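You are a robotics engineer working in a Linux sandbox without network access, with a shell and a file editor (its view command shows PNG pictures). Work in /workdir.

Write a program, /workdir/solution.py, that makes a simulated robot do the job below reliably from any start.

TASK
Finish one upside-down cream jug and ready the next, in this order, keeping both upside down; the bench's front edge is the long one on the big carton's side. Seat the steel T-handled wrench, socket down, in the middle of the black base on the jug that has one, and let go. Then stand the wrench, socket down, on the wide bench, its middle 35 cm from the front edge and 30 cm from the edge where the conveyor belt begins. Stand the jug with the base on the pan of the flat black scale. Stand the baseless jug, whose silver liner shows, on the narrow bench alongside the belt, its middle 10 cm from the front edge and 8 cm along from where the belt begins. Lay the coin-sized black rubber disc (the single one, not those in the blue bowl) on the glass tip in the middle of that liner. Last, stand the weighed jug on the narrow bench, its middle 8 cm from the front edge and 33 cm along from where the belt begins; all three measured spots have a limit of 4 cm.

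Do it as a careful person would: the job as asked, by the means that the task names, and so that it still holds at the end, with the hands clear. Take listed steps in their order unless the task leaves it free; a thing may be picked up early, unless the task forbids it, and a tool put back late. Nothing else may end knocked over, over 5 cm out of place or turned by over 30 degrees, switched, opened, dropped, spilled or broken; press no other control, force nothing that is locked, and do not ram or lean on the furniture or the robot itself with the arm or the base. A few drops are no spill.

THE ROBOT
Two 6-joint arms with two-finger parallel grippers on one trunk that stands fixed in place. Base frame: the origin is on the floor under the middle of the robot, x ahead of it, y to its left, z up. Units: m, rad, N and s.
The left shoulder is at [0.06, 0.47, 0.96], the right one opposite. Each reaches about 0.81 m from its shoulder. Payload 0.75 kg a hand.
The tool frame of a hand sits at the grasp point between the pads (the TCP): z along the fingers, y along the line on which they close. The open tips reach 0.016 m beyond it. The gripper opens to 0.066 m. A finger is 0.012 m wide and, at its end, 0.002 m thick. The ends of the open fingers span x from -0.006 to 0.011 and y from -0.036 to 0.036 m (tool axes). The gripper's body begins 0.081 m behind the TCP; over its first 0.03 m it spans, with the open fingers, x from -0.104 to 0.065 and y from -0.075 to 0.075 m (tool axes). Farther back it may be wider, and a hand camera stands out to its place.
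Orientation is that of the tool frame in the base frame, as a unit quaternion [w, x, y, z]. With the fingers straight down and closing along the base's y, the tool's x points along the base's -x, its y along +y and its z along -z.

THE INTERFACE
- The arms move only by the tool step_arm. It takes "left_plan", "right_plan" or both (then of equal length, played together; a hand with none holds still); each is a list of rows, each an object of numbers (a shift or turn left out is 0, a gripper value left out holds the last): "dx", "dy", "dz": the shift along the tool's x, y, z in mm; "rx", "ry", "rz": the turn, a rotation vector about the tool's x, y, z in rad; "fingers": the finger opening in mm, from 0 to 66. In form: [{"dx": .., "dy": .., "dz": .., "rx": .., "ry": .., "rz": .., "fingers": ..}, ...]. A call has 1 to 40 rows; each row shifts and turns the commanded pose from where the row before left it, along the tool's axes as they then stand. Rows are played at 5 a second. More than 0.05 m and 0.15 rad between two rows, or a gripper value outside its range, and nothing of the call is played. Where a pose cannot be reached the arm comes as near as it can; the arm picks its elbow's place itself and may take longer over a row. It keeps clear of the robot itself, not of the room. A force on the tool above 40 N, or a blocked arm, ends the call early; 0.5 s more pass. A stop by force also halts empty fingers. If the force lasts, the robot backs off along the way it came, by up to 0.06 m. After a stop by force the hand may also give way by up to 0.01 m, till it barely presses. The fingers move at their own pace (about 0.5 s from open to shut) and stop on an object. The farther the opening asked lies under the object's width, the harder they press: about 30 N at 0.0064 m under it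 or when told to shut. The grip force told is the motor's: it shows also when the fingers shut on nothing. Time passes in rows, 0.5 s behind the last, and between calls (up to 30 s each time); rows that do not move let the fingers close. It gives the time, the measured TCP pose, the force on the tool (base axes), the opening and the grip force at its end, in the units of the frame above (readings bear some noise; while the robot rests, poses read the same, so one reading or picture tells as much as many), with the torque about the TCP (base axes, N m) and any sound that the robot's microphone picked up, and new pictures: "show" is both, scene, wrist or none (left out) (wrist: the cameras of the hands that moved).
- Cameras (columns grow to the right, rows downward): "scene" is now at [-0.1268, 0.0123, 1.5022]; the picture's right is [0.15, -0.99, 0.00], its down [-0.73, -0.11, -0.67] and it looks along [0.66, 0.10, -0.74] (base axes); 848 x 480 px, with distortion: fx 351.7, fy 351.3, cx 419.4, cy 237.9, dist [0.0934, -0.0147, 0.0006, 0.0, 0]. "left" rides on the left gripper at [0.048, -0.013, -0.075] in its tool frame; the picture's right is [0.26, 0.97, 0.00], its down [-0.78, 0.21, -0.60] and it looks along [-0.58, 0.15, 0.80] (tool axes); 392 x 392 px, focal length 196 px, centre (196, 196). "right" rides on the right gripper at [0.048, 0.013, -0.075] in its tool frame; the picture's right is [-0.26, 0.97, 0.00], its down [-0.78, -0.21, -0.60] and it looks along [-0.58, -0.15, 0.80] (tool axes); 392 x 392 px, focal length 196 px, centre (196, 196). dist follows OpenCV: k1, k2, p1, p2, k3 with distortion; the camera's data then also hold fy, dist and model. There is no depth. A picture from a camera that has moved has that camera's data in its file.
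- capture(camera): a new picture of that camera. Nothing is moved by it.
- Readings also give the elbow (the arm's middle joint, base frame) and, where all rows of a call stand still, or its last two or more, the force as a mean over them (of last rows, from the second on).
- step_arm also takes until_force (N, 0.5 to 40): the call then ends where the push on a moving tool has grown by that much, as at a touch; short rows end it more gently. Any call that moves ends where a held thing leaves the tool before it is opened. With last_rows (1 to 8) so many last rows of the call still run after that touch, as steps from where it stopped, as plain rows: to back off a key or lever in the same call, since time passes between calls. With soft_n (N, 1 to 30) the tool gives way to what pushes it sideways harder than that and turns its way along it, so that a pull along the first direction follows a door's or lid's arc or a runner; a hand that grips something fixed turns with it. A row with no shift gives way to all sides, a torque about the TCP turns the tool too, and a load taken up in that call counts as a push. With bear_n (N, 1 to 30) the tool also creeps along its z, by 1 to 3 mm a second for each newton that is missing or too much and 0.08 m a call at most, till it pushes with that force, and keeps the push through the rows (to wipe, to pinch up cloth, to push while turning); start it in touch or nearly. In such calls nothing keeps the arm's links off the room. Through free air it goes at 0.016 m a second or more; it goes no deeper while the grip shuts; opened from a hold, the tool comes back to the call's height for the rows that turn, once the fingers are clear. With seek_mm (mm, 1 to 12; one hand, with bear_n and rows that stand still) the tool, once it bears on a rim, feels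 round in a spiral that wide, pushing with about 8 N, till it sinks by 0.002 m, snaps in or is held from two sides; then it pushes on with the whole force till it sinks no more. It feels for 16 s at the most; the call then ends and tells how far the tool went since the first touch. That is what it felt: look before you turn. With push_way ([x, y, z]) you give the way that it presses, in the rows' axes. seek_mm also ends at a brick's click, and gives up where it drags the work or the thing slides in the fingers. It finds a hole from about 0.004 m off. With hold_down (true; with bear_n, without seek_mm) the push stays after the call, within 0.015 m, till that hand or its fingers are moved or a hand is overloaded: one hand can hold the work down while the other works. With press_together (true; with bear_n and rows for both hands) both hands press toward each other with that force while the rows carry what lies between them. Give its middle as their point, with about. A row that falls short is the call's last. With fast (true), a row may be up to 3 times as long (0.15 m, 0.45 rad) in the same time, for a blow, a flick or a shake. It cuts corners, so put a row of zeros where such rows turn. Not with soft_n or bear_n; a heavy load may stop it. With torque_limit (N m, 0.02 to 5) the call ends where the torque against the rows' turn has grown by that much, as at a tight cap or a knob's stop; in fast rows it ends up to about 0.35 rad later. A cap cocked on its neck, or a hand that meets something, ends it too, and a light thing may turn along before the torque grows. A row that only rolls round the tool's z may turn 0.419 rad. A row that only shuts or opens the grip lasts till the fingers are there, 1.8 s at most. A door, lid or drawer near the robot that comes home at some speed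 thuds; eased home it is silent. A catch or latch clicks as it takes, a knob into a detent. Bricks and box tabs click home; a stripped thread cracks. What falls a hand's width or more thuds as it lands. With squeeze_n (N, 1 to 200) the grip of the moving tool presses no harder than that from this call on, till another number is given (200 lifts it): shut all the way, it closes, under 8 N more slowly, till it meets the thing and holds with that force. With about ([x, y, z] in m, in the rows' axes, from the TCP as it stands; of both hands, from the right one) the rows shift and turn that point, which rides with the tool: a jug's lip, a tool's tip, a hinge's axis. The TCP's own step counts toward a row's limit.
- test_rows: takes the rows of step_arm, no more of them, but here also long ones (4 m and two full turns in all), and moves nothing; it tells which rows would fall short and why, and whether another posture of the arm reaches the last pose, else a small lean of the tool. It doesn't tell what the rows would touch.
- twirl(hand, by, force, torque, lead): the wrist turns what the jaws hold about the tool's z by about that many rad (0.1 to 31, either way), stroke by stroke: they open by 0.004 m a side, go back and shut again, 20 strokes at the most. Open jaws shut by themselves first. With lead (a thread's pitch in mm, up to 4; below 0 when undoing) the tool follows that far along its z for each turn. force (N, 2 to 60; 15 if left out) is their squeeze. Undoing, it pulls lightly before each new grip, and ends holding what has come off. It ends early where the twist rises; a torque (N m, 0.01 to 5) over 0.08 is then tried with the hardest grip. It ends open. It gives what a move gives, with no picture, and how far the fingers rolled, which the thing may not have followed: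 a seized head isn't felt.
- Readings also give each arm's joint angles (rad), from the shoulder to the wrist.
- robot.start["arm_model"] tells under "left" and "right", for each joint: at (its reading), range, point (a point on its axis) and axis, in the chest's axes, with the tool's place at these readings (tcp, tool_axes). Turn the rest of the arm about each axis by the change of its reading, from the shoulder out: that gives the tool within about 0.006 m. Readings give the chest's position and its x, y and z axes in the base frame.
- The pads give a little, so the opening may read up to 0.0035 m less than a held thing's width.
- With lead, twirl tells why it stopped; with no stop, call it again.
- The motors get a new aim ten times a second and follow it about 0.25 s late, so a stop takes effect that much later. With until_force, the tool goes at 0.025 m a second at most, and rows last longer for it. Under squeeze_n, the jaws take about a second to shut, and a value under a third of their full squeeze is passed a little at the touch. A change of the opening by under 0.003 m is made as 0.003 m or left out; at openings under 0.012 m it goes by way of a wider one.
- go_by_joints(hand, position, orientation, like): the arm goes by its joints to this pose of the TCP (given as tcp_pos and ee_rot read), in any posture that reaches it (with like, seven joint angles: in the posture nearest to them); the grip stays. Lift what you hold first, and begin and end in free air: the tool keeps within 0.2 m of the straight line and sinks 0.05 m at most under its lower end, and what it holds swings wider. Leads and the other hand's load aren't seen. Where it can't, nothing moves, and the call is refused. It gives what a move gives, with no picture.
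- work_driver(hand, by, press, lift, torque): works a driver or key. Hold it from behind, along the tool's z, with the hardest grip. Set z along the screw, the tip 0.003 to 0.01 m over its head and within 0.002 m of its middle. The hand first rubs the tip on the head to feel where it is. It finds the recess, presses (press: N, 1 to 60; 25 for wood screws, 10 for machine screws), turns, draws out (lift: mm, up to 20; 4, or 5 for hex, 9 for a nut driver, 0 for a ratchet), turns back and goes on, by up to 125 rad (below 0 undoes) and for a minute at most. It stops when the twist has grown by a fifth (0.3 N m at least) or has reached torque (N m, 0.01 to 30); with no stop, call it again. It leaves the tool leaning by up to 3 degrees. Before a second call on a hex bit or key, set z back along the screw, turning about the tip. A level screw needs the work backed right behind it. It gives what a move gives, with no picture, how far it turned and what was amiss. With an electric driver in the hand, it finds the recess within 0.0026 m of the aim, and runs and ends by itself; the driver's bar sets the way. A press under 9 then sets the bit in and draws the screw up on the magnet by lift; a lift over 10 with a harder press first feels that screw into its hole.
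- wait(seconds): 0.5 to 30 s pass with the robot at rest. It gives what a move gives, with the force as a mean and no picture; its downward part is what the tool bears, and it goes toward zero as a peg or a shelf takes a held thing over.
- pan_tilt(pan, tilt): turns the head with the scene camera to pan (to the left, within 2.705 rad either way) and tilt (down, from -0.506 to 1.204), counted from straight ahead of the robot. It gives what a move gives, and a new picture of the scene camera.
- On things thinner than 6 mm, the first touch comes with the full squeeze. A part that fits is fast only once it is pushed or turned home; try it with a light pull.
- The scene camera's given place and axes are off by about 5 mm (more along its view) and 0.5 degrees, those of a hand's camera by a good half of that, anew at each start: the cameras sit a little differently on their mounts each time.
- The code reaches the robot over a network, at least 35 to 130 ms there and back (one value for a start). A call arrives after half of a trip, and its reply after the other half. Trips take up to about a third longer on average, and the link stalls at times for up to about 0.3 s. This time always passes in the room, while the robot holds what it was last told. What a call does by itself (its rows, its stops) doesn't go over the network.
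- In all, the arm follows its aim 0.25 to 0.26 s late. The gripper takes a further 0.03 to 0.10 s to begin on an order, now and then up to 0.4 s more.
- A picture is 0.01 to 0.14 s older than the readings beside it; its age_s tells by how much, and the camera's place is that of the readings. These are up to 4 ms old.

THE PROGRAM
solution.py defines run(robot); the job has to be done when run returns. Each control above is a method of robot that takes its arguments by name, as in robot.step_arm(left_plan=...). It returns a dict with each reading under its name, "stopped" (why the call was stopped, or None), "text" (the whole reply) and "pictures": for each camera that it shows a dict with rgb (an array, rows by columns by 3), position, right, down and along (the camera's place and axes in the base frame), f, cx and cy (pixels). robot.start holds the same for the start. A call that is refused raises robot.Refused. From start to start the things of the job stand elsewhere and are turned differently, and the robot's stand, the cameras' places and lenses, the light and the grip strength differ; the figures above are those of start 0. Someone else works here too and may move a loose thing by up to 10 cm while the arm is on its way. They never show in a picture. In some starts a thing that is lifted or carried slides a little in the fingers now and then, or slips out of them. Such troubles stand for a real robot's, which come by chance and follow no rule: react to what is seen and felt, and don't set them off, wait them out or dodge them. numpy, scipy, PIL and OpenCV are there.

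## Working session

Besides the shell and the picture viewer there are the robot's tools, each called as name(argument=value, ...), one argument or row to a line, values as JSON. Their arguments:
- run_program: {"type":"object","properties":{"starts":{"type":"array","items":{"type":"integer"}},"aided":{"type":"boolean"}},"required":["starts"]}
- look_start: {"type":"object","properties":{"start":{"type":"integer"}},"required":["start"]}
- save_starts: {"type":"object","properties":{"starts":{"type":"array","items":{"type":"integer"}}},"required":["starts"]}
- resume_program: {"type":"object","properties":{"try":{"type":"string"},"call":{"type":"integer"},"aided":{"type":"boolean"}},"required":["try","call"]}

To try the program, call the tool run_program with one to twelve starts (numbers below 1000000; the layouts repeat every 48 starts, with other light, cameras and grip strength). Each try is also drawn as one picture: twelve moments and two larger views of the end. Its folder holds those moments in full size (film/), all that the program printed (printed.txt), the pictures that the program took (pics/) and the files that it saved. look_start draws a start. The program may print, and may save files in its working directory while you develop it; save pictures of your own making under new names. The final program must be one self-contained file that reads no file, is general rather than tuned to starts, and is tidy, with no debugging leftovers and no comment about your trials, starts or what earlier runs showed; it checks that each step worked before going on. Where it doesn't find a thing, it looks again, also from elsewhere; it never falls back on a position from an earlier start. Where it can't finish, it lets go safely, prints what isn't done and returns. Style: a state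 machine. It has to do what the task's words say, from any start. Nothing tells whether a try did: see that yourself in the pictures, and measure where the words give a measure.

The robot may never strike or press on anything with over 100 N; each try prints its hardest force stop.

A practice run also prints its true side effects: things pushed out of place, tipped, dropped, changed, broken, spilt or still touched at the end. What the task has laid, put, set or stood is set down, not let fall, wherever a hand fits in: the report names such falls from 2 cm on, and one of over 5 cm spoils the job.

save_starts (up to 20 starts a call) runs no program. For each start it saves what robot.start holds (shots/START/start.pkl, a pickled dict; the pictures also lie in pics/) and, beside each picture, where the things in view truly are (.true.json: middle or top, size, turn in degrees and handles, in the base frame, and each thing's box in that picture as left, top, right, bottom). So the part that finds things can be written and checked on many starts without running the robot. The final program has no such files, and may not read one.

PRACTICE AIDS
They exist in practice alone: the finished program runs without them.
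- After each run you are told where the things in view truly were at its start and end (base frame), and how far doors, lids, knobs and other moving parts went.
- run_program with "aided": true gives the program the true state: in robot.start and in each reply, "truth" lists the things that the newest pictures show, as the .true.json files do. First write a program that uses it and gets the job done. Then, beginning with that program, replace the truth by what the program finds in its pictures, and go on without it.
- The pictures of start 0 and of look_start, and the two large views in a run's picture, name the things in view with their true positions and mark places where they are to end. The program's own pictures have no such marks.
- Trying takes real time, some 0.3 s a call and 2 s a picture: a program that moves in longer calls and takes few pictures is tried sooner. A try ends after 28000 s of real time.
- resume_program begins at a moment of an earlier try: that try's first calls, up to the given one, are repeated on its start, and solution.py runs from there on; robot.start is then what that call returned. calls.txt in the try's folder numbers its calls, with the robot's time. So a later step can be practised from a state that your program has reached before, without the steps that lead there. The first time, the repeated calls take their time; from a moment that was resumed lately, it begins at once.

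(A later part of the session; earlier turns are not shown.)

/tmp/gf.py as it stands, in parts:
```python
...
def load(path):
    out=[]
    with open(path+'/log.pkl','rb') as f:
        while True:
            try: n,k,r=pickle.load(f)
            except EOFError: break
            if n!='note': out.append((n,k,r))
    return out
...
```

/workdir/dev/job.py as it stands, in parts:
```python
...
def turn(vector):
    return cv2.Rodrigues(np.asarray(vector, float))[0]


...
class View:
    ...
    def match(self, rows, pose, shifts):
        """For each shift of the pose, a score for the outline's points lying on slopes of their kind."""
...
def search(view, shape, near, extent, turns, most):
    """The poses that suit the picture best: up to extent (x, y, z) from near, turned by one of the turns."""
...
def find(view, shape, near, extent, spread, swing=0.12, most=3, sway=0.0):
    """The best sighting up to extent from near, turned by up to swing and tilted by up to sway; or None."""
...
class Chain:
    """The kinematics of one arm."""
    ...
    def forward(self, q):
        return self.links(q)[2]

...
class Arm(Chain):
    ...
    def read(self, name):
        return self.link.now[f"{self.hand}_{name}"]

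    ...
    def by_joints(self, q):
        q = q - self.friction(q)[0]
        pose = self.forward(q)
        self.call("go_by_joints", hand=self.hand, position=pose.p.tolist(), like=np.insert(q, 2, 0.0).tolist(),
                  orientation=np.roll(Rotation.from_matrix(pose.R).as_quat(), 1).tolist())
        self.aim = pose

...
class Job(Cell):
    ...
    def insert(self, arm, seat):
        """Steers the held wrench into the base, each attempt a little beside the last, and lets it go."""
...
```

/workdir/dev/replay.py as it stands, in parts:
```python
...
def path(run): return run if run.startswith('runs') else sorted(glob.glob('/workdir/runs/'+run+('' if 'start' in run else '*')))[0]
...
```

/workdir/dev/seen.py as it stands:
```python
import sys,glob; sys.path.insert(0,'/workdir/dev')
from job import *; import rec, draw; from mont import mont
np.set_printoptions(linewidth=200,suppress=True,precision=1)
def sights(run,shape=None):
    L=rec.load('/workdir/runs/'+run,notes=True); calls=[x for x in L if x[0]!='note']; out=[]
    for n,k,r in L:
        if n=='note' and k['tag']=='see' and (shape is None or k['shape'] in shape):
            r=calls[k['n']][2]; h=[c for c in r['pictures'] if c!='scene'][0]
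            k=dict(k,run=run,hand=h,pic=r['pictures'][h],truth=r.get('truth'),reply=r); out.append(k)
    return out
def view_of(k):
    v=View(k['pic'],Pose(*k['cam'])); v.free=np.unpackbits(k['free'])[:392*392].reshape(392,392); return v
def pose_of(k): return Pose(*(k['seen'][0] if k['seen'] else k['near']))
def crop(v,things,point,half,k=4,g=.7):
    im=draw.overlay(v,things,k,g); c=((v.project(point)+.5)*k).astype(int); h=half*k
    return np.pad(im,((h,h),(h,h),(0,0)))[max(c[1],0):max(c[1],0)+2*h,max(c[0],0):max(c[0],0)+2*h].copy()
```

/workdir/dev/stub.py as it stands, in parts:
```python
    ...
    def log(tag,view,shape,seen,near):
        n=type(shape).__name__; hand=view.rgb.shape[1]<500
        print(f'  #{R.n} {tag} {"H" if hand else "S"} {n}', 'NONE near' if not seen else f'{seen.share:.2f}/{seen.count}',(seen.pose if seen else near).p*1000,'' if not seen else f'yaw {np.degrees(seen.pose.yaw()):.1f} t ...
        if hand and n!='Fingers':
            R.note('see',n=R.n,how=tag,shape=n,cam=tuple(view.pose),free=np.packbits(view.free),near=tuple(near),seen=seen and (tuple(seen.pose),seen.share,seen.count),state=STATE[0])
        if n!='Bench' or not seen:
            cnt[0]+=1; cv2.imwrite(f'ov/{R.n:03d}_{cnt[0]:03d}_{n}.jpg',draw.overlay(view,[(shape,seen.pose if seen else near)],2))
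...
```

```bash
cd /workdir; cat dev/exp_resume.py dev/state.py dev/stub.py; grep -n "def find_held" -A28 src/p2*.py
```

```text
import sys; sys.path.insert(0,'/workdir/dev')
import numpy as np, rec, job, stub, traceback
from job import *
STATE='lay_disc'
def run(robot):
    sys.stdout=open('out.txt','w',buffering=1)
    import shutil; shutil.copy('/workdir/dev/job.py','job.py')
    R=rec.Rec(robot); stub.instrument(R); J=Job(R); rec.restore(J,job)
    for a in J.arms.values(): a.reset()
    J.weighed=True
    J.prepare=lambda:STATE
    try: J.run()
    except Exception: traceback.print_exc(file=sys.stdout)
    sys.stdout=sys.__stdout__
    print(''.join(l for l in open('out.txt') if l[0] not in ' #')[-700:])
import sys,pickle,io,contextlib
from replay import *
run,stop=sys.argv[1],int(sys.argv[2]); S={}
def plain(x):
    if hasattr(x,'_fields'): return (type(x).__name__,[plain(v) for v in x])
    return x
def hook(m,J,F):
    f=m.Arm.send
    def send(a,*p,**k):
        if F.n==stop and not S:
            S.update(arms={h:{n:plain(getattr(b,n)) for n in ('aim','sag','skew','mount','offset','load')} for h,b in J.arms.items()},things={n:plain(p) for n,p in J.things.items()},bench=plain(J.bench)); raise End
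        return f(a,*p,**k)
    m.Arm.send=send
with contextlib.redirect_stdout(io.StringIO()): replay(run,stop+5,hook=hook)
pickle.dump(S,open('/workdir/dev/state.pkl','wb')); print(S['arms']['left']['sag'],S['arms']['right']['sag'])
import sys, os, time, traceback
sys.path.insert(0,'/workdir/dev')
import importlib, job, rec, draw
import numpy as np, cv2
from job import *
def instrument(R):
    np.set_printoptions(linewidth=200,suppress=True,precision=1)
    os.makedirs('ov',exist_ok=True)
    NAMES={'BasedJug':'based vacuum jug','BaselessJug':'baseless vacuum jug','WrenchedJug':'based vacuum jug','Wrench':'socket wrench','Disc':'rubber tip guard'}
    depth=[0]; cnt=[0]; STATE=[""]
    def log(tag,view,shape,seen,near):
        n=type(shape).__name__; hand=view.rgb.shape[1]<500
        print(f'  #{R.n} {tag} {"H" if hand else "S"} {n}', 'NONE near' if not seen else f'{seen.share:.2f}/{seen.count}',(seen.pose if seen else near).p*1000,'' if not seen else f'yaw {np.degrees(seen.pose.yaw()):.1f} tilt {np.degrees(seen.pose.tilt()[:2])} d {(seen.pose.put(shape.top*UP)-near.put(shape.top*UP))*1000}')
        if hand and n!='Fingers':
            R.note('see',n=R.n,how=tag,shape=n,cam=tuple(view.pose),free=np.packbits(view.free),near=tuple(near),seen=seen and (tuple(seen.pose),seen.share,seen.count),state=STATE[0])
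        if n!='Bench' or not seen:
            cnt[0]+=1; cv2.imwrite(f'ov/{R.n:03d}_{cnt[0]:03d}_{n}.jpg',draw.overlay(view,[(shape,seen.pose if seen else near)],2))
    f0,fit0=job.find,job.fit
    def find(view,shape,near,*a,**k):
        depth[0]+=1; s=f0(view,shape,near,*a,**k); depth[0]-=1; log('find',view,shape,s,near); return s
    def fit(view,shape,pose,*a,**k):
        s=fit0(view,shape,pose,*a,**k)
        if not depth[0] and len(k.get('reaches',()))!=8: log('fit',view,shape,s,pose)
        return s
    fh0=job.find_held
    def find_held(view,shape,tool,last):
        depth[0]+=1; s=fh0(view,shape,tool,last); depth[0]-=1; log('held',view,shape,s,last); return s
    fr0=job.find_resting
    def find_resting(view,shape,seat):
        depth[0]+=1; s=fr0(view,shape,seat); depth[0]-=1; log('rest',view,shape,s,seat); return s
    job.find,job.fit,job.find_held,job.find_resting=find,fit,find_held,find_resting
    def axis(t): return upright(t['centre'],np.radians(t['yaw'])).put(np.array([-.025,0,-.121]))
    def true_miss(name,under):
        try:
            a=rec.thing(R.truth,NAMES[type(SHAPES[name]).__name__]); b=rec.thing(R.truth,NAMES[type(SHAPES[under]).__name__])
            d=np.array(a['centre'])-axis(b); d[2]=a['centre'][2]-a['size'][2]/2-b['foot_top_z'][0]-SHAPES[under].SEAT
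            return f"true {d*1000} t{a['tilt']} dyaw {wrap(a['yaw']-b['yaw']-45,90)}"
        except Exception as e: return 'true ?'

    def truth(only=None):
        out=[]
        for t in R.truth or []:
            if t['name'] in (NAMES.values() if only is None else [NAMES[type(SHAPES[only]).__name__]]) and 'centre' in t and t['centre'][0]<.8: out.append(f"{t['name'][:8]} {np.array(t['centre'])*1000} y{t['yaw']:.0f} t{t['tilt']} z{t['foot_top_z'][0]}")
        return '; '.join(out)
    def trace(cls,name,show=None):
        f=getattr(cls,name)
        def g(self,*a,**k):
            t=time.process_time(); n=R.n
            if show is None: STATE[0]=name; print(f'#{R.n} {name} t={R.last.get("clock")}',truth() if name in Job.STEPS else '')
            r=f(self,*a,**k)
            if show: print(f'  #{n}-{R.n} {name}',show(self,a,r),f'cpu {time.process_time()-t:.1f}')
            return r
        setattr(cls,name,g)
    for s in list(Job.STEPS)+['let_go']: trace(Job,s)
    def choice(s,a,r):
        if not r: return None
        arm,h,g=r; T=s.things[a[0]]@h.tool
        return f'{arm.hand} z {T.R[:,2].round(2).tolist()} p {T.p*1000} q {np.degrees(arm.solve(T))} dyaw {np.degrees(wrap(g.yaw()-s.things[a[0]].yaw())):.0f} q {np.degrees(arm.solve(g@h.tool))}'
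    trace(Cell,'choose',choice)
    trace(Job,'compare',lambda s,a,r:f'est {r[0].R@r[1].p*1000} {np.degrees(turn_of(r[1].R))} '+true_miss(a[0].load.name,JUG_OF[a[0].load.name]))
    trace(Job,'is_seated',lambda s,a,r:f'{r} '+true_miss(a[0],JUG_OF[a[0]]))
    trace(Arm,'inch',lambda s,a,r:f'{a[0]*1000} lead {(s.friction(s.joints())[0]-s.lag())*1000}')
    trace(Cell,'straddle_disc',lambda s,a,r:f'{(r@a[1].tool).local(a[0].tool().p)*1000}')
    ff0=job.find_fingers
    def find_fingers(p,*a):
        depth[0]+=1; s=ff0(p,*a); depth[0]-=1; print(f'  #{R.n} fingers {len(p)} {s.share:.2f} {s.pose.p*1000}'); return s
    job.find_fingers=find_fingers
    call0=Arm.call
    def call(s,n,**k):
        try: return call0(s,n,**k)
        except Trouble as t: print(f'  #{R.n} STOP stretch {s.stretch(s.joints()):.3f}',str(t)[:150]); raise
    Arm.call=call
    trace(Cell,'take',lambda s,a,r:f'w {a[0].width()*1000:.1f} off {a[0].offset*1000} skew {np.degrees(turn_of(a[0].skew))} held-nominal {(a[2].tool@a[0].load.pose).put(a[2].tool.p)*1000-a[2].tool.p*1000}')
    trace(Cell,'check_load',lambda s,a,r:f'w {a[0].width()*1000:.1f} '+truth(a[0].load.name))
    trace(Arm,'touch_down',lambda s,a,r:f'{r} lag {(s.read_pose().p-s.aim.p)*1000} F {s.read("wrist_force")}')
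    trace(Arm,'by_joints',lambda s,a,r:f'{np.degrees(a[0])} {np.degrees(s.joints())} t {R.last["clock"]}')
    trace(Cell,'calibrate',lambda s,a,r:a[0].mount.p*1000)
def run(robot):
    sys.stdout=open('out.txt','w',buffering=1)
    import shutil; shutil.copy('/workdir/dev/job.py','job.py')
    R=rec.Rec(robot); instrument(R)
    try: job.run(R)
    except Exception: traceback.print_exc(file=sys.stdout)
    print('calls',R.n,'clock',R.last.get('clock'))
    sys.stdout=sys.__stdout__
    print(''.join(l for l in open('out.txt') if l[0] not in ' #')[-700:])
205:def find_held(view, shape, tool, last):
206-    """The best sighting of a thing that may have slid or swung between the pads since its last pose."""
207-    is_disc = isinstance(shape, Disc)
208-    spread = [0.0015] * 3 + [0.03] * 3 if is_disc else [0.004] * 3 + [0.06, 0.06, 0.015]
209-    unmoved, best = fit(view, shape, last, [1e-6] * 6, reaches=(1.5,)), fit(view, shape, last, spread)
210-    if best.share < 0.8:
211-        shifts = grid(np.linspace(-1, 1, 21), [-0.13, 0, 0.13], np.linspace(-0.4, 1, 12)) * shape.slide @ tool.R.T
212-        level = unit(np.cross(tool.R[:, 1], UP))
213-        guesses = [last.turned(by * tool.R[:, 1] + roll * level, last.p if is_disc else tool.p)
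214-                   for by, roll in grid(shape.swings, np.linspace(-0.12, 0.12, 5))]
215-        best = refit(view, shape, best, guesses, shifts, spread, (3, 2, 1.5) if is_disc else (6, 4, 2.5, 2, 1.5))
216-    return unmoved.or_better(best)
217-
218-
219-def find_resting(view, shape, seat):
220-    """The best sighting of a thing that lies in its seat, or beside it and leaning."""
221-    spread, reaches = [0.003, 0.003, 0.003, 0.06, 0.06, 0.04], (3, 2.5, 2, 1.5)
222-    best = fit(view, shape, seat, spread, reaches=reaches)
223-    shifts = grid(*[np.linspace(-0.012, 0.012, 17)] * 2, [0.0, 0.004, 0.008])
224-    if best.share < 0.88:
225-        best = refit(view, shape.in_seat(), best, [seat @ pose for pose in shape.leans()], shifts, spread, reaches)
226-    if best.share < 0.75:
227-        far = refit(view, shape, best, [seat @ pose for pose in shape.strays()], shifts - 0.004 * UP, spread, reaches)
228-        best = far if far.share > shape.least_share + 0.1 else best
229-    return best._replace(pose=seat @ shape.rested(seat.inverse() @ best.pose, seat.local(view.pose.p)))
230-
231-
232-def find_fingers(pictures, stated, opening):
233-    """How the dark fingers lie if their hand's camera sits as stated, from the brightest pixels of its pictures."""
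```

```bash
cd /workdir; cat /tmp/slips.py; cat /tmp/hl.py | head -40; cat dev/rec.py
```

```text
import sys,glob,os; sys.path.insert(0,'/workdir/dev')
import rec, numpy as np, pickle
for d in sorted(glob.glob('/workdir/runs/03[2-9]*')+glob.glob('/workdir/runs/0[4-9]*')):
    if not os.path.exists(d+'/out.txt') or 'left the tool' not in open(d+'/out.txt').read(): continue
    f=open(d+'/log.pkl','rb'); n=-1; prev=None; tg=0
    while True:
        try: nm,k,r=pickle.load(f)
        except EOFError: break
        if nm=='note': continue
        n+=1
        for h in ('left','right'):
            if h+'_plan' in k and k[h+'_plan'][0].get('fingers')==0: tg=r['clock']; pg=r[h+'_tcp_pos']
        if r.get('stopped') and 'left the tool' in r['stopped']:
            h='left' if 'left_plan' in k else 'right'
            print(d[-12:],n,r['stopped'][:18],len(k[h+'_plan']),'t since grip %.1f'%(r['clock']-tg),'from',prev[h+'_tcp_pos'],'to',r[h+'_tcp_pos'],'w',prev[h+'_gripper_width'],r[h+'_gripper_width'],r[h+'_grip_force'])
            if len(sys.argv)>1: print('   ',[l for l in r['text'].split('\n') if 'sound' in l or 'thud' in l])
        prev=r
import sys,time,glob,os; sys.path.insert(0,'/workdir/dev')
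from seen import *
for d in sorted(glob.glob('/workdir/runs/03[2-9]_start*')):
  run=os.path.basename(d)
  try: K=list(sights(run,['Wrench']))
  except Exception as e: continue
  for k in K:
    if k['how']!='held' or not k['seen'] or k['seen'][1]>0.56: continue
    t=rec.thing(k['truth'] or [],'socket wrench')
    if not t: continue
    f=lambda P:np.round((P.put(.036*UP)-t['centre'])*1000).tolist()
    v=view_of(k); un=fit(v,Wrench(),Pose(*k['near']),[1e-6]*6,reaches=(1.5,))
    print(run,k['n'],k['hand'],'%.2f/%d'%k['seen'][1:],'fit',f(Pose(*k['seen'][0])),'prior %.2f'%un.share,f(Pose(*k['near'])),'tilt',t['tilt'])
import pickle, cv2, numpy as np, time, copy
def pack(r):
    r=dict(r); r.pop('text',None) if len(r.get('text',''))>3000 else None
    P={}
    for k,c in r.get('pictures',{}).items():
        c=dict(c); c['rgb']=cv2.imencode('.png',c['rgb'],[cv2.IMWRITE_PNG_COMPRESSION,1])[1]; P[k]=c
    r['pictures']=P
    return r
def unpack(r):
    for c in r.get('pictures',{}).values():
        if c['rgb'].ndim<3: c['rgb']=cv2.imdecode(c['rgb'],cv2.IMREAD_COLOR)
    return r
class Rec:
    def __init__(s,robot):
        s.robot=robot; s.start=robot.start; s.Refused=robot.Refused; s.f=open('log.pkl','wb'); s.n=0
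        s.last=robot.start; s.truth=robot.start.get('truth')
        pickle.dump(('start',{},pack(robot.start)),s.f)
    def __getattr__(s,name):
        def call(**kw):
            try: r=getattr(s.robot,name)(**kw)
            except s.Refused as e:
                s.note('refused',n=s.n,name=name,kw=kw,why=str(e)); print(f'  #{s.n} REFUSED {name} {e}'); raise
            s.n+=1; s.last=r
            if 'truth' in r: s.truth=r['truth']
            pickle.dump((name,kw,pack(r)),s.f); s.f.flush()
            return r
        return call
    def note(s,tag,**kw):
        pickle.dump(('note',dict(tag=tag,**kw),{}),s.f); s.f.flush()
def load(path,notes=False):
    import os
    if os.path.isdir(path): path+='/log.pkl'
    out=[]
    with open(path,'rb') as f:
        while True:
            try: n,k,r=pickle.load(f)
            except EOFError: break
            if n=='note' and not notes: continue
            out.append((n,k,unpack(r)))
    return out
def thing(truth,name,near=None):
    T=[t for t in truth if t['name']==name]
    if near is not None: T.sort(key=lambda t:np.linalg.norm(np.array(t.get('centre',t.get('top')))[:len(near)]-near))
    return T[0] if T else None
def restore(J,m):
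    S=pickle.load(open('/workdir/dev/state.pkl','rb'))
    def back(x): return getattr(m,x[0])(*[back(v) for v in x[1]]) if isinstance(x,tuple) and isinstance(x[0],str) else x
    for h,d in S['arms'].items():
        for n,v in d.items(): setattr(J.arms[h],n,back(v))
    J.things={n:back(p) for n,p in S['things'].items()}; J.bench=back(S['bench'])
```

```bash
cd /workdir; cat > /tmp/sl2.py <<'EOF'
import re,glob,os,numpy as np
for d in sorted(glob.glob('/workdir/runs/03[5-9]_start*')+glob.glob('/workdir/runs/04*_start*')):
    st=None; out={'seat_wrench':[],'stand_wrench':[]}
    for l in open(d+'/out.txt'):
        m=re.match(r'#\d+ (\w+) t=',l)
        if m: st=m[1]; continue
        if st=='stand_wrench':
            m=re.search(r'check_load w (\S+) socket w \[\s*(\S+)\s+(\S+)\s+(\S+)\] y\S+ t(\d+)',l)
            if m: out[st].append(f'{m[1]}/t{m[5]}')
        if st=='seat_wrench':
            m=re.search(r'held H Wrench (\S+)/\d+ .* d \[\s*(\S+)\s+(\S+)\s+(\S+)\s*\]',l)
            if m: out[st].append(np.array([float(m[k]) for k in (2,3,4)]))
    a=np.array(out['seat_wrench'])
    print(os.path.basename(d),'top slide first',a[0].round(0) if len(a) else '','later sum',a[1:].sum(0).round(0) if len(a) else '',' side',' '.join(out['stand_wrench'][:7]))
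EOF
./py /tmp/sl2.py; ./py /tmp/slips.py | cut -c1-190
```

```text
035_start13 top slide first [-0.  0.  1.] later sum [-0.  0. -1.]  side 5.8/t2 5.8/t2 5.8/t2
035_start18 top slide first [3. 2. 3.] later sum [-0. -0.  0.]  side 7.0/t2 7.0/t2 7.0/t1
035_start26 top slide first [-1. -0.  0.] later sum [-0. -0. -0.]  side 7.2/t19 7.2/t16 7.2/t16
035_start3 top slide first [-0.  0.  1.] later sum [-0. -0. -0.]  side 7.3/t3 7.3/t2 7.3/t2
035_start7 top slide first [-1. -1.  1.] later sum [-0. -0.  0.]  side 6.5/t11 7.1/t0 7.1/t1 7.1/t1
035_start9 top slide first [-1. -1.  1.] later sum [-0. -0. -0.]  side 7.2/t1 7.2/t3 7.2/t2
036_start11 top slide first [-0.  0.  2.] later sum [-1.  0. -1.]  side 7.2/t3 7.2/t12 7.2/t12 7.2/t0 7.2/t0 7.2/t1
036_start14 top slide first [0. 1. 0.] later sum [-0. -0.  0.]  side 5.5/t5 5.5/t4 5.5/t2
036_start16 top slide first [1. 1. 2.] later sum [-0. -0.  0.]  side 7.7/t3 7.0/t12 7.0/t13
036_start17 top slide first [0. 1. 2.] later sum [-2. -1.  2.]  side 5.8/t4 5.2/t7 5.2/t7
036_start19 top slide first [-0.  0.  0.] later sum [-1. -1.  1.]  side 7.0/t4 5.9/t23 5.9/t22 7.3/t1 7.3/t3 7.3/t2
036_start8 top slide first [-2. -1.  2.] later sum [-0. -0. -0.]  side 6.0/t11 6.0/t9 6.0/t9
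037_start19 top slide first  later sum   side 
038_start20 top slide first [3. 2. 4.] later sum [ 2. -3.  3.]  side 7.4/t20 7.4/t18 7.4/t18 7.4/t6 7.4/t5 7.4/t4
038_start21 top slide first [0. 1. 2.] later sum [-0.  0.  0.]  side 8.2/t1 10.5/t12 10.5/t11
038_start22 top slide first [-0.  0. -0.] later sum [-1. -1.  0.]  side 5.9/t3 5.2/t19 5.2/t19 7.8/t3 7.8/t2 7.8/t2
038_start23 top slide first [1. 1. 2.] later sum [-0. -0.  0.]  side 7.4/t3 7.4/t2 7.4/t2
038_start24 top slide first [  1.   1. -19.] later sum [-0. -0. -1.]  side 7.0/t3 7.0/t22 7.0/t22 7.0/t0 7.0/t2 7.0/t2
038_start25 top slide first [-0. -0.  1.] later sum [-0. -0.  0.]  side 5.3/t6 5.3/t2 5.3/t1
038_start27 top slide first [-2. -1.  1.] later sum [ 0. -0. -1.]  side 7.2/t4 7.2/t2 7.2/t2
038_start28 top slide first [-1. -1.  1.] later sum [-1. -0. -1.]  side 7.5/t2 7.5/t18 7.2/t17
038_start29 top slide first [0. 1. 1.] later sum [-0. -0. -0.]  side 7.3/t4 7.3/t1 7.3/t0
039_start49 top slide first [-0. -0.  0.] later sum [-0. -0. -0.]  side 5.8/t2 5.8/t3 5.8/t2
039_start50 top slide first [-1. -1.  2.] later sum [ 0.  0. -1.]  side 8.1/t6 8.1/t1 8.1/t1
039_start54 top slide first [-1. -1.  2.] later sum [-0. -0. -0.]  side 8.3/t4 7.8/t1 7.8/t2
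039_start56 top slide first [-1. -1.  1.] later sum [-0. -0. -0.]  side 7.2/t0 7.2/t2 7.2/t2
039_start58 top slide first [-0. -0.  1.] later sum [-0. -0. -0.]  side 6.8/t2 6.8/t3 6.8/t3
039_start60 top slide first [ 1. -0.  1.] later sum [-0.  0. -0.]  side 7.7/t2 7.7/t9 7.7/t1
039_start61 top slide first [1. 1. 2.] later sum [-0. -0. -0.]  side 7.2/t6 7.2/t12 7.2/t12 7.6/t11 7.6/t2
039_start62 top slide first [-0.  0.  2.] later sum [0. 0. 1.]  side 8.0/t2 8.0/t0 8.0/t2
039_start66 top slide first [1. 1. 2.] later sum [-0. -0.  0.]  side 7.3/t2 7.3/t3 7.3/t3
039_start67 top slide first [-1. -0.  1.] later sum [-1. -0. -1.]  side 7.8/t1 7.8/t18 7.5/t15 7.1/t1 7.1/t4 7.1/t5
039_start68 top slide first [-1. -1.  1.] later sum [-0.  0. -1.]  side 8.0/t4 8.0/t3 8.0/t2
039_start74 top slide first [-1. -1.  1.] later sum [-0. -0. -0.]  side 5.2/t4 5.2/t12 5.2/t12
040_start106 top slide first [ 0. -1.  1.] later sum [-0.  0. -0.]  side 6.6/t3 6.6/t3 6.6/t3
040_start108 top slide first [1. 2. 1.] later sum [-0.  0. -0.]  side 7.4/t2 7.4/t3 7.4/t2
040_start48 top slide first [-0. -1. -0.] later sum [-1. -0. -2.]  side 7.9/t3 7.9/t2 7.9/t1
040_start50 top slide first [-1. -1.  1.] later sum [-0.  0. -0.]  side 10.5/t8 8.1/t2
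040_start51 top slide first [-0. -0.  0.] later sum [-0. -0.  0.]  side 7.3/t1 7.3/t2 7.3/t2
040_start53 top slide first [1. 1. 2.] later sum [-1. -1. -0.]  side 10.6/t10 10.6/t4 10.6/t2
040_start55 top slide first [ 0.  0. -1.] later sum [-0. -0. -0.]  side 4.8/t4 4.8/t9 4.8/t10
040_start56 top slide first [-1. -0.  1.] later sum [-3. -2. -2.]  side 6.1/t3 6.1/t3 6.1/t3
040_start57 top slide first [ 0.  0. -1.] later sum [-1. -0.  0.]  side 7.7/t5 7.9/t17 7.7/t17
040_start61 top slide first [-0. -0.  1.] later sum [-0. -0. -0.]  side 7.6/t3 7.6/t20 7.6/t19
040_start63 top slide first [-1. -1.  0.] later sum [-0. -0. -1.]  side 5.6/t3 5.5/t17 5.4/t14
040_start70 top slide first [-1. -1. -0.] later sum [-1. -0.  0.]  side 5.5/t2 5.5/t9 5.5/t7
/036_start14 140 stopped in row 6 ( 6 t since grip 0.0 from [0.5329, -0.1608, 1.0076] to [0.5344, -0.1612, 1.01] w 0.0434 0.0 26.1
/036_start19 270 stopped in row 14  15 t since grip 14.5 from [0.4064, -0.1138, 1.1124] to [0.4363, -0.0305, 1.01] w 0.0227 0.0 9.0
/037_start19 58 stopped in row 12  34 t since grip 10.3 from [0.5425, -0.1448, 1.0228] to [0.5357, -0.1518, 1.0247] w 0.023 0.0 26.2
/038_start21 191 stopped in row 12  32 t since grip 6.7 from [0.3941, -0.2071, 0.7711] to [0.3808, -0.221, 0.9081] w 0.0231 0.0 9.9
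/039_start50 210 stopped in row 32  33 t since grip 10.3 from [0.4263, -0.206, 0.7654] to [0.3831, -0.1164, 1.1113] w 0.0228 0.0009 0.0
/039_start54 113 stopped in row 7 ( 8 t since grip 2.5 from [0.3381, -0.1386, 0.9813] to [0.3387, -0.1395, 1.0259] w 0.0237 0.0 25.9
/039_start61 107 stopped in row 13  26 t since grip 9.6 from [0.6252, 0.2773, 0.8083] to [0.6221, 0.2939, 0.8659] w 0.0076 0.0 17.4
/039_start62 23 stopped in row 8 ( 40 t since grip 7.6 from [0.3941, -0.2898, 0.811] to [0.3892, -0.2917, 0.8908] w 0.0069 0.0 25.6
/039_start62 225 stopped in row 6 ( 34 t since grip 9.1 from [0.5561, -0.2333, 1.0208] to [0.552, -0.2375, 1.0295] w 0.0239 0.0 26.0
/039_start66 113 stopped in row 7 ( 7 t since grip 2.8 from [0.3413, -0.1793, 0.9806] to [0.3396, -0.1798, 1.0276] w 0.0235 0.0 25.7
/039_start67 217 stopped in row 6 ( 29 t since grip 5.5 from [0.4307, -0.2095, 0.7679] to [0.4226, -0.214, 0.8519] w 0.0231 0.0 21.9
/040_start50 67 stopped in row 22  22 t since grip 15.0 from [0.4633, -0.1039, 1.0578] to [0.7461, 0.3152, 1.0166] w 0.0105 0.0 25.4
/040_start51 204 stopped in row 5 ( 5 t since grip 18.0 from [0.4444, -0.0374, 1.0024] to [0.4453, -0.0415, 0.9816] w 0.0235 0.0046 0.0
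/040_start51 246 stopped in row 30  40 t since grip 13.4 from [0.6054, -0.2295, 1.0178] to [0.5202, -0.2879, 1.0335] w 0.0236 0.0 25.9
/040_start55 21 stopped in row 6 ( 6 t since grip 2.2 from [0.3905, -0.3368, 0.7826] to [0.3923, -0.3352, 0.8168] w 0.007 0.0 20.2
/040_start56 210 stopped in row 6 ( 6 t since grip 7.8 from [0.5062, -0.1958, 1.0255] to [0.5071, -0.1951, 1.0228] w 0.0229 0.0 18.7
/040_start56 226 stopped in row 5 ( 5 t since grip 2.1 from [0.518, -0.2577, 1.0053] to [0.5178, -0.2592, 1.0369] w 0.0229 0.0 19.7
/040_start61 222 stopped in row 5 ( 6 t since grip 7.0 from [0.4545, -0.1877, 1.018] to [0.4521, -0.1907, 1.0388] w 0.0234 0.0 17.1
```

```bash
cd /workdir; cat /tmp/t.py; ./py /tmp/t.py 040_start57 left 50 85 | cut -c1-200; grep -n "stand_wrench" -A24 runs/040_start57/out.txt | grep -v ' S ' | cut -c1-200 | head -50
```

```text
import sys
from moves import *
def torques(C,q,r,h):
    T=C.forward(q); F=np.array(r[h+'_wrist_force']); M=np.array(r[h+'_ft_torque']); out=[]
    for e in np.eye(6):
        P=C.forward(q+1e-5*e); out.append((F@(P.p-T.p)+M@turn_of(P.R@T.R.T))/1e-5)
    return np.array(out)
if __name__=='__main__':
  run,h=sys.argv[1:3]; L=rec.load('/workdir/runs/'+run); C=Chain(h)
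  for m in moves(run):
    if m['h']==h and int(sys.argv[3])<=m['n']<=int(sys.argv[4]):
        print(m['n'],'dq',(m['q']-m['q0'])[1:3]*1000,'lag',(m['q']-m['c'][-1])[[1,2,4]]*1000,'tau',torques(C,m['q'],L[m['n']][2],h)[[1,2,4]].round(2).tolist(),'F',m['F'],'s %.3f r %.2f'%(C.stretch(m['q']),length((m['p']-C.shoulder)[:2])),'g',m['g'])
64 dq [570.  79.] lag [9.8 0.8 6.7] tau [-2.51, -1.08, 0.36] F [-0.2  3.8  3.8] s 0.422 r 0.54 g 0.1
65 dq [2. 0.] lag [11.8  0.8  1.7] tau [-1.42, 0.42, 0.71] F [-2.8  5.3  1.5] s 0.422 r 0.54 g 0.0
66 dq [ 309. -335.] lag [ 1.2 17.5 -6.3] tau [-1.24, 2.79, 1.56] F [-2.6 16.2 -0.5] s 0.488 r 0.63 g 0.1
67 dq [ 3. -4.] lag [ 4.2 13.5 -6.3] tau [-1.24, 2.95, 1.62] F [-3.  16.8 -0.5] s 0.489 r 0.63 g 0.1
68 dq [ 65. -70.] lag [ 2.3 23.3  1. ] tau [-1.9, 1.98, 1.2] F [-4.2 14.9  1. ] s 0.501 r 0.65 g 0.0
69 dq [  2. -10.] lag [ 4.  17.8 -4.8] tau [-2.05, 0.4, 0.37] F [-2.4  8.4  1.9] s 0.503 r 0.65 g 0.0
70 dq [ 111. -142.] lag [ 8.7 15.2  9.9] tau [-1.82, 2.39, 1.99] F [-6.1 17.5  1. ] s 0.526 r 0.68 g 0.0
71 dq [ 18. -34.] lag [ 2.3 18.  10.4] tau [-1.07, 2.93, 2.19] F [-5.9 18.2 -0.2] s 0.531 r 0.68 g 0.1
72 dq [0. 0.] lag [28.8  9.3  4.1] tau [1.52, -2.11, -1.62] F [  4.6 -16.   -0.5] s 0.531 r 0.69 g 0.0
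73 dq [0. 1.] lag [28.8 10.3  4.1] tau [0.16, -1.67, -1.15] F [ 2.5 -8.8  0.5] s 0.531 r 0.68 g 23.0
74 dq [-12. -99.] lag [60.7 14.9  6.8] tau [6.86, 5.45, 0.89] F [ -1.1   4.6 -11.1] s 0.544 r 0.69 g 23.3
75 dq [ 0. -2.] lag [43.9  8.2  5.5] tau [2.81, 1.65, 0.34] F [-0.3 -1.9 -3.6] s 0.545 r 0.69 g 23.2
76 dq [0. 0.] lag [43.9  8.2  5.5] tau [3.15, 2.56, 0.66] F [-1.9  1.7 -4.8] s 0.545 r 0.69 g 22.9
77 dq [ 26. 183.] lag [26.1 -1.5 13.2] tau [-0.34, -0.18, 0.17] F [ 0.2 -1.2  1.1] s 0.518 r 0.68 g 23.1
79 dq [ 52. 393.] lag [10.1  4.1 21.7] tau [-1.38, -1.56, -0.06] F [ 3.9 -1.6  2.7] s 0.386 r 0.56 g 22.6
80 dq [2. 0.] lag [12.1  4.1 15.7] tau [-0.39, -0.55, 0.17] F [ 2.  -1.7  1.2] s 0.386 r 0.56 g 23.1
81 dq [ 68. -28.] lag [17.  10.9 17. ] tau [-0.19, 3.17, 0.24] F [-11.9   2.1   4.8] s 0.393 r 0.56 g 23.2
82 dq [0. 0.] lag [17.  10.9 15. ] tau [-0.62, 2.51, 0.1] F [-10.3   1.2   5.1] s 0.393 r 0.56 g 22.8
83 dq [19. -4.] lag [13.5  7.9  8.1] tau [-1.26, 1.61, -0.3] F [-8.6  3.3  5.1] s 0.394 r 0.56 g 23.3
84 dq [ 4. -1.] lag [10.  15.6  7.8] tau [-2.13, 1.77, -0.37] F [-10.7   2.5   7.9] s 0.394 r 0.56 g 23.0
85 dq [ 5. -4.] lag [ 6.1 14.6  9. ] tau [-2.37, 1.66, -0.44] F [-10.8   3.3   8.3] s 0.395 r 0.56 g 22.9
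51:#61 stand_wrench t=98.2 socket w [ 379. -122. 1000.] y-147 t0 z0.964; based va [383. -98. 841.] y78 t0 z0.72; baseless [499. 135. 841.] y-14 t0 z0.72; rubber t [ 380. -210.  724.] y-90 t0 z0.72
56-  #63-63 choose left z [0.64, -0.68, -0.36] p [ 338.5 -146.3 1029.1] q [ 72.5  33.1  71.8 -71.6  25.1 -13.4] dyaw 15 q [  7.7  47.6 102.9 -34.3 -42.8 -75.8] cpu 0.1
57-  #65 find H WrenchedJug 0.67/186 [ 391.9 -117.6  723.3] yaw 75.8 tilt [ 2.6 -4.1] d [ -6.9 -15.    2.5]
58-  #67 find H WrenchedJug 0.55/128 [ 367.7 -133.3  719.8] yaw 76.0 tilt [0.  0.1] d [ 1.9  0.8 -1.2]
59-  #63-73 take w 7.7 off [-13.4 -19.7  -0.1] skew [ 0.7 -1.8 -4.4] held-nominal [ 0.3 -0.7 -0.5] cpu 3.7
60-  #76 held H Wrench 0.59/82 [ 372.  -151.1  996.2] yaw 18.7 tilt [-3.5  4.4] d [  7.4 -11.5  -3.6]
61-  #75-76 check_load w 7.7 socket w [ 379. -129. 1036.] y-149 t5 z0.991 cpu 3.2
62-  #77-78 by_joints [ 10.1  37.   89.9 -43.2 -11.5 -60.7] [ 10.1  35.7  89.5 -43.8 -11.  -60.5] t 144.3 cpu 0.0
63-  #80 held H Wrench 0.45/163 [631.2 307.8 748.8] yaw 1.7 tilt [ 3.6 19.6] d [  8.6 -35.1 -16.3]
64-  #79-80 check_load w 7.9 socket w [646. 337. 789.] y-178 t17 z0.721 cpu 3.6
65-  #82 held H Wrench 0.35/51 [642.9 345.6 741. ] yaw 43.6 tilt [3.1 1.5] d [-0.   4.   1.2]
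66-  #81-82 check_load w 7.7 socket w [649. 337. 768.] y-178 t17 z0.7 cpu 3.2
67-  #83-91 touch_down True lag [-5.8 -1.5 -6.4] F [-10.6, 0.4, 10.2] cpu 0.0
68:#95 stand_wrench t=170.9 socket w [657. 338. 756.] y-173 t0 z0.72; based va [383. -98. 841.] y78 t0 z0.72; baseless [499. 135. 841.] y-14 t0 z0.72; rubber t [ 380. -210.  724.] y-90 t0 z0.72
69-  #96-97 by_joints [ -2.5   9.6 110.3 -15.1  18.4 -58. ] [ -2.2  10.4 110.6 -16.4  18.6 -57. ] t 174.7 cpu 0.0
77-#99 weigh_jug t=179.7 socket w [657. 338. 756.] y-173 t0 z0.72; based va [383. -98. 841.] y78 t0 z0.72; baseless [499. 135. 841.] y-14 t0 z0.72; rubber t [ 380. -210.  724.] y-90 t0 z0.72
88-  #102-102 choose right z [0.28, 0.34, -0.9] p [341.7 -85.4 983.1] q [54.1  7.5 99.9 -1.2 45.1  4.1] dyaw 0 q [ 33.2  22.2  75.   10.4  57.  -21.1] cpu 0.1
89-  #104 find H BasedJug 0.94/205 [ 379.  -126.   724.2] yaw 78.2 tilt [-0.8 -0.5] d [ 2.1 -5.  -0.2]
90-  #106 find H BasedJug 0.79/224 [ 372.2 -119.1  724.6] yaw 78.1 tilt [-0.1  0.4] d [-1.5  1.  -0.2]
91-  #102-111 take w 23.8 off [-7.  -5.5  4.7] skew [0.  1.4 0.4] held-nominal [-1.  -0.5  1.6] cpu 0.4
92-  #113 held H BasedJug 0.67/84 [ 369.  -125.1  765.2] yaw 67.6 tilt [-0.7 -0.1] d [-2.3 -1.7  1.8]
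```

```bash
cd /workdir; cat dev/moves.py; cat > /tmp/ty.py <<'EOF'
import sys,re,glob,os,pickle; sys.path.insert(0,'/workdir/dev')
from job import *
np.set_printoptions(suppress=True,precision=1,linewidth=220)
C=Chain('left')
def calls(d):
    f=open(d+'/log.pkl','rb')
    while True:
        try: nm,k,r=pickle.load(f)
        except EOFError: return
        if nm!='note': r.pop('pictures',None); yield nm,k,r
for d in sorted(glob.glob('/workdir/runs/03[5689]_start*')+glob.glob('/workdir/runs/04*_start*')):
    T=open(d+'/out.txt').read(); i=T.find('stand_wrench t=')
    if i<0: continue
    cl=re.findall(r'#(\d+)-(\d+) check_load w (\S+) socket w .*? t(\d+)',T[i:])[:2]
    if len(cl)<2: continue
    a,b=int(cl[0][1]),int(cl[1][0]); L=[]
    for n,c in enumerate(calls(d)):
        L.append(c)
        if n>=b: break
    J=lambda r:np.delete(np.array(r['left_joint angles']),2)
    R0=C.forward(J(L[a][2])).R; rows=[]; s=''
    for n in range(a+1,b+1):
        nm,k,r=L[n]; q0,q1=J(L[n-1][2]),J(r)
        if nm=='go_by_joints': Rs=[C.forward(q0+(q1-q0)*t).R for t in np.linspace(0,1,10)]; s+=' J%.0f'%np.degrees(abs(q1-q0).max())
        else:
            R=C.forward(q0).R; Rs=[]
            for row in k['left_plan']: R=R@turn([row.get(x,0) for x in ('rx','ry','rz')]); Rs.append(R)
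            s+=' F' if r['stopped'] else ' r%d'%len(Rs)
        rows+=Rs
    up=np.array([R[2] for R in rows])   # world up in tool axes
    print(os.path.basename(d),'w',cl[0][2],'t',cl[0][3],'->',cl[1][3],' upz0 %.2f'%R0[2,2],'max %.2f'%np.abs(up[:,2]).max(),'upx %.2f %.2f %.2f'%(R0[2,0],up[:,0].min(),up[:,0].max()),'grip',L[a][2]['left_grip_force'],s)
EOF
./py /tmp/ty.py
```

```text
"""per-call joint moves from a run's log: start q, commanded start/end, end q"""
import sys; sys.path.insert(0,'/workdir/dev')
from job import *; import rec,glob
np.set_printoptions(suppress=True,precision=1,linewidth=220)
def pose(r,h):
    w,x,y,z=r[h+'_ee_rot']; return Pose(np.array(r[h+'_tcp_pos']),Rotation.from_quat([x,y,z,w]).as_matrix())
def moves(run):
    L=rec.load('/workdir/runs/'+run); aim={h:pose(L[0][2],h) for h in SIDE}; out=[]
    for n,(nm,k,r) in enumerate(L[1:],1):
        for h in SIDE:
            C=Chain(h); q0=np.delete(L[n-1][2][h+'_joint angles'],2); A=[aim[h]]
            if nm=='go_by_joints' and k['hand']==h:
                w,x,y,z=k['orientation']; aim[h]=Pose(np.array(k['position']),Rotation.from_quat([x,y,z,w]).as_matrix()); continue
            elif nm=='step_arm' and h+'_plan' in k:
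                for w in k[h+'_plan']: aim[h]=aim[h]@Pose(np.array([w.get(a,0) for a in('dx','dy','dz')])/1000,turn([w.get(a,0) for a in('rx','ry','rz')])); A.append(aim[h])
            else: continue
            if r['stopped'] or 'out of reach' in r.get('text',''): aim[h]=pose(r,h); continue
            q=np.delete(r[h+'_joint angles'],2); c=[C.inverse(a,q) for a in A]
            if any(x is None for x in c): continue
            out.append(dict(n=n,h=h,q0=q0,q=q,c=np.array(c),w=r[h+'_gripper_width'],g=r[h+'_grip_force'],p=pose(r,h).p,t=r['clock'],F=np.array(r[h+'_wrist_force'])))
    return out
if __name__=='__main__':
    for m in moves(sys.argv[1]):
        if int(sys.argv[2])<=m['n']<=int(sys.argv[3]):
            print(m['n'],len(m['c'])-1,' | '.join('%6.1f %5.1f %5.1f'%((m['c'][-1]-m['c'][0])[j]*1e3,(m['q']-m['q0'])[j]*1e3,(m['q']-m['c'][-1])[j]*1e3) for j in range(6)))
035_start13 w 5.8 t 2 -> 2  upz0 -0.39 max 0.49 upx 0.04 0.00 0.12 grip 33.2  r30 J24 r11
035_start18 w 7.0 t 2 -> 2  upz0 -0.36 max 0.50 upx -0.08 -0.08 0.01 grip 33.4  r32 J23 r11
035_start26 w 7.2 t 19 -> 16  upz0 -0.44 max 0.54 upx 0.09 0.08 0.19 grip 32.5  r36 J26 r6
035_start3 w 7.3 t 3 -> 2  upz0 -0.51 max 0.53 upx -0.01 -0.06 0.08 grip 33.1  r26 J20 r2
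035_start7 w 6.5 t 11 -> 13  upz0 -0.37 max 0.51 upx -0.03 -0.13 0.07 grip 32.6  F F F F r14 r1 F F F F F F F F r8 F r32 J21 J8 r12
035_start9 w 7.2 t 1 -> 3  upz0 -0.46 max 0.49 upx -0.10 -0.15 0.01 grip 32.7  r23 J31 r7
036_start11 w 7.2 t 3 -> 12  upz0 -0.36 max 0.48 upx 0.02 -0.01 0.12 grip 31.0  r30 J28 r10
036_start14 w 5.5 t 5 -> 4  upz0 -0.36 max 0.48 upx -0.05 -0.05 0.10 grip 32.7  r30 J29 r10
036_start16 w 7.7 t 3 -> 12  upz0 -0.37 max 0.45 upx 0.07 0.07 0.18 grip 33.3  r33 J25 r10
036_start17 w 5.8 t 4 -> 7  upz0 -0.38 max 0.50 upx 0.04 0.04 0.14 grip 33.2  r33 J24 r9
036_start19 w 7.0 t 4 -> 23  upz0 -0.33 max 0.44 upx 0.14 0.13 0.23 grip 33.3  r28 J31 r10
036_start8 w 6.0 t 11 -> 9  upz0 -0.36 max 0.47 upx 0.00 -0.03 0.08 grip 31.9  F F F F r18 J25 r11
038_start20 w 7.4 t 20 -> 18  upz0 -0.36 max 0.40 upx 0.14 0.09 0.19 grip 22.4  r22 J26 r7
038_start21 w 8.2 t 1 -> 12  upz0 -0.37 max 0.41 upx 0.02 0.00 0.07 grip 32.8  r26 J27 r8
038_start22 w 5.9 t 3 -> 19  upz0 -0.35 max 0.45 upx -0.05 -0.05 0.13 grip 28.5  r33 J23 r11
038_start23 w 7.4 t 3 -> 2  upz0 -0.36 max 0.48 upx 0.09 0.09 0.23 grip 33.3  r34 J24 r10
038_start24 w 7.0 t 3 -> 22  upz0 -0.38 max 0.50 upx -0.08 -0.11 0.03 grip 30.6  r30 J33 r10
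038_start25 w 5.3 t 6 -> 2  upz0 -0.38 max 0.45 upx -0.07 -0.07 0.06 grip 33.1  r32 J23 r16
038_start27 w 7.2 t 4 -> 2  upz0 -0.37 max 0.46 upx 0.03 0.01 0.14 grip 20.3  r4 r1 r32 J23 r13
038_start28 w 7.5 t 2 -> 18  upz0 -0.38 max 0.54 upx -0.07 -0.08 0.12 grip 32.9  r34 J33 r9
038_start29 w 7.3 t 4 -> 1  upz0 -0.39 max 0.48 upx 0.01 0.01 0.12 grip 29.0  r32 J26 r9
039_start49 w 5.8 t 2 -> 3  upz0 -0.38 max 0.52 upx -0.02 -0.07 0.06 grip 32.9  r29 r4 r8
039_start50 w 8.1 t 6 -> 1  upz0 -0.42 max 0.44 upx -0.07 -0.12 0.02 grip 32.6  r22 J21 r8
039_start54 w 8.3 t 4 -> 1  upz0 -0.34 max 0.42 upx -0.03 -0.05 0.06 grip 32.5  r29 J24 r11
039_start56 w 4.9 t 15 -> 15  upz0 -0.39 max 0.42 upx 0.03 0.01 0.03 grip 25.4  r5
039_start58 w 6.8 t 2 -> 3  upz0 -0.35 max 0.47 upx -0.01 -0.01 0.10 grip 32.7  r33 J25 r12
039_start60 w 7.7 t 2 -> 9  upz0 -0.40 max 0.46 upx 0.08 0.02 0.14 grip 28.1  r5 r1 F F F F r8 J23 r7
039_start61 w 7.2 t 6 -> 12  upz0 -0.38 max 0.49 upx 0.02 -0.00 0.15 grip 21.9  F r16 J26 r13
039_start62 w 8.0 t 2 -> 0  upz0 -0.38 max 0.45 upx -0.00 -0.04 0.06 grip 33.2  r27 J29 r8
039_start66 w 7.3 t 2 -> 3  upz0 -0.37 max 0.50 upx -0.08 -0.08 0.01 grip 33.1  r32 J23 r11
039_start67 w 7.8 t 1 -> 18  upz0 -0.32 max 0.32 upx -0.15 -0.15 -0.13 grip 28.1  J45 r9
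039_start68 w 8.0 t 4 -> 3  upz0 -0.35 max 0.39 upx 0.14 0.09 0.25 grip 25.5  r21 J25 r7
039_start74 w 5.2 t 4 -> 12  upz0 -0.36 max 0.53 upx 0.04 -0.01 0.14 grip 33.3  r30 r4 r9
040_start106 w 6.6 t 3 -> 3  upz0 -0.37 max 0.50 upx -0.01 -0.03 0.10 grip 32.8  r3 r1 r33 J24 r13
040_start108 w 7.4 t 2 -> 3  upz0 -0.41 max 0.45 upx 0.04 -0.02 0.13 grip 32.5  r4 r1 F r23 J21 r7
040_start48 w 7.9 t 3 -> 2  upz0 -0.37 max 0.43 upx 0.02 -0.03 0.09 grip 22.6  r23 J32 r6Traceback (most recent call last):
  File "/tmp/ty.py", line 27, in <module>
    for row in k['left_plan']: R=R@turn([row.get(x,0) for x in ('rx','ry','rz')]); Rs.append(R)
               ~^^^^^^^^^^^^^
KeyError: 'left_plan'
```

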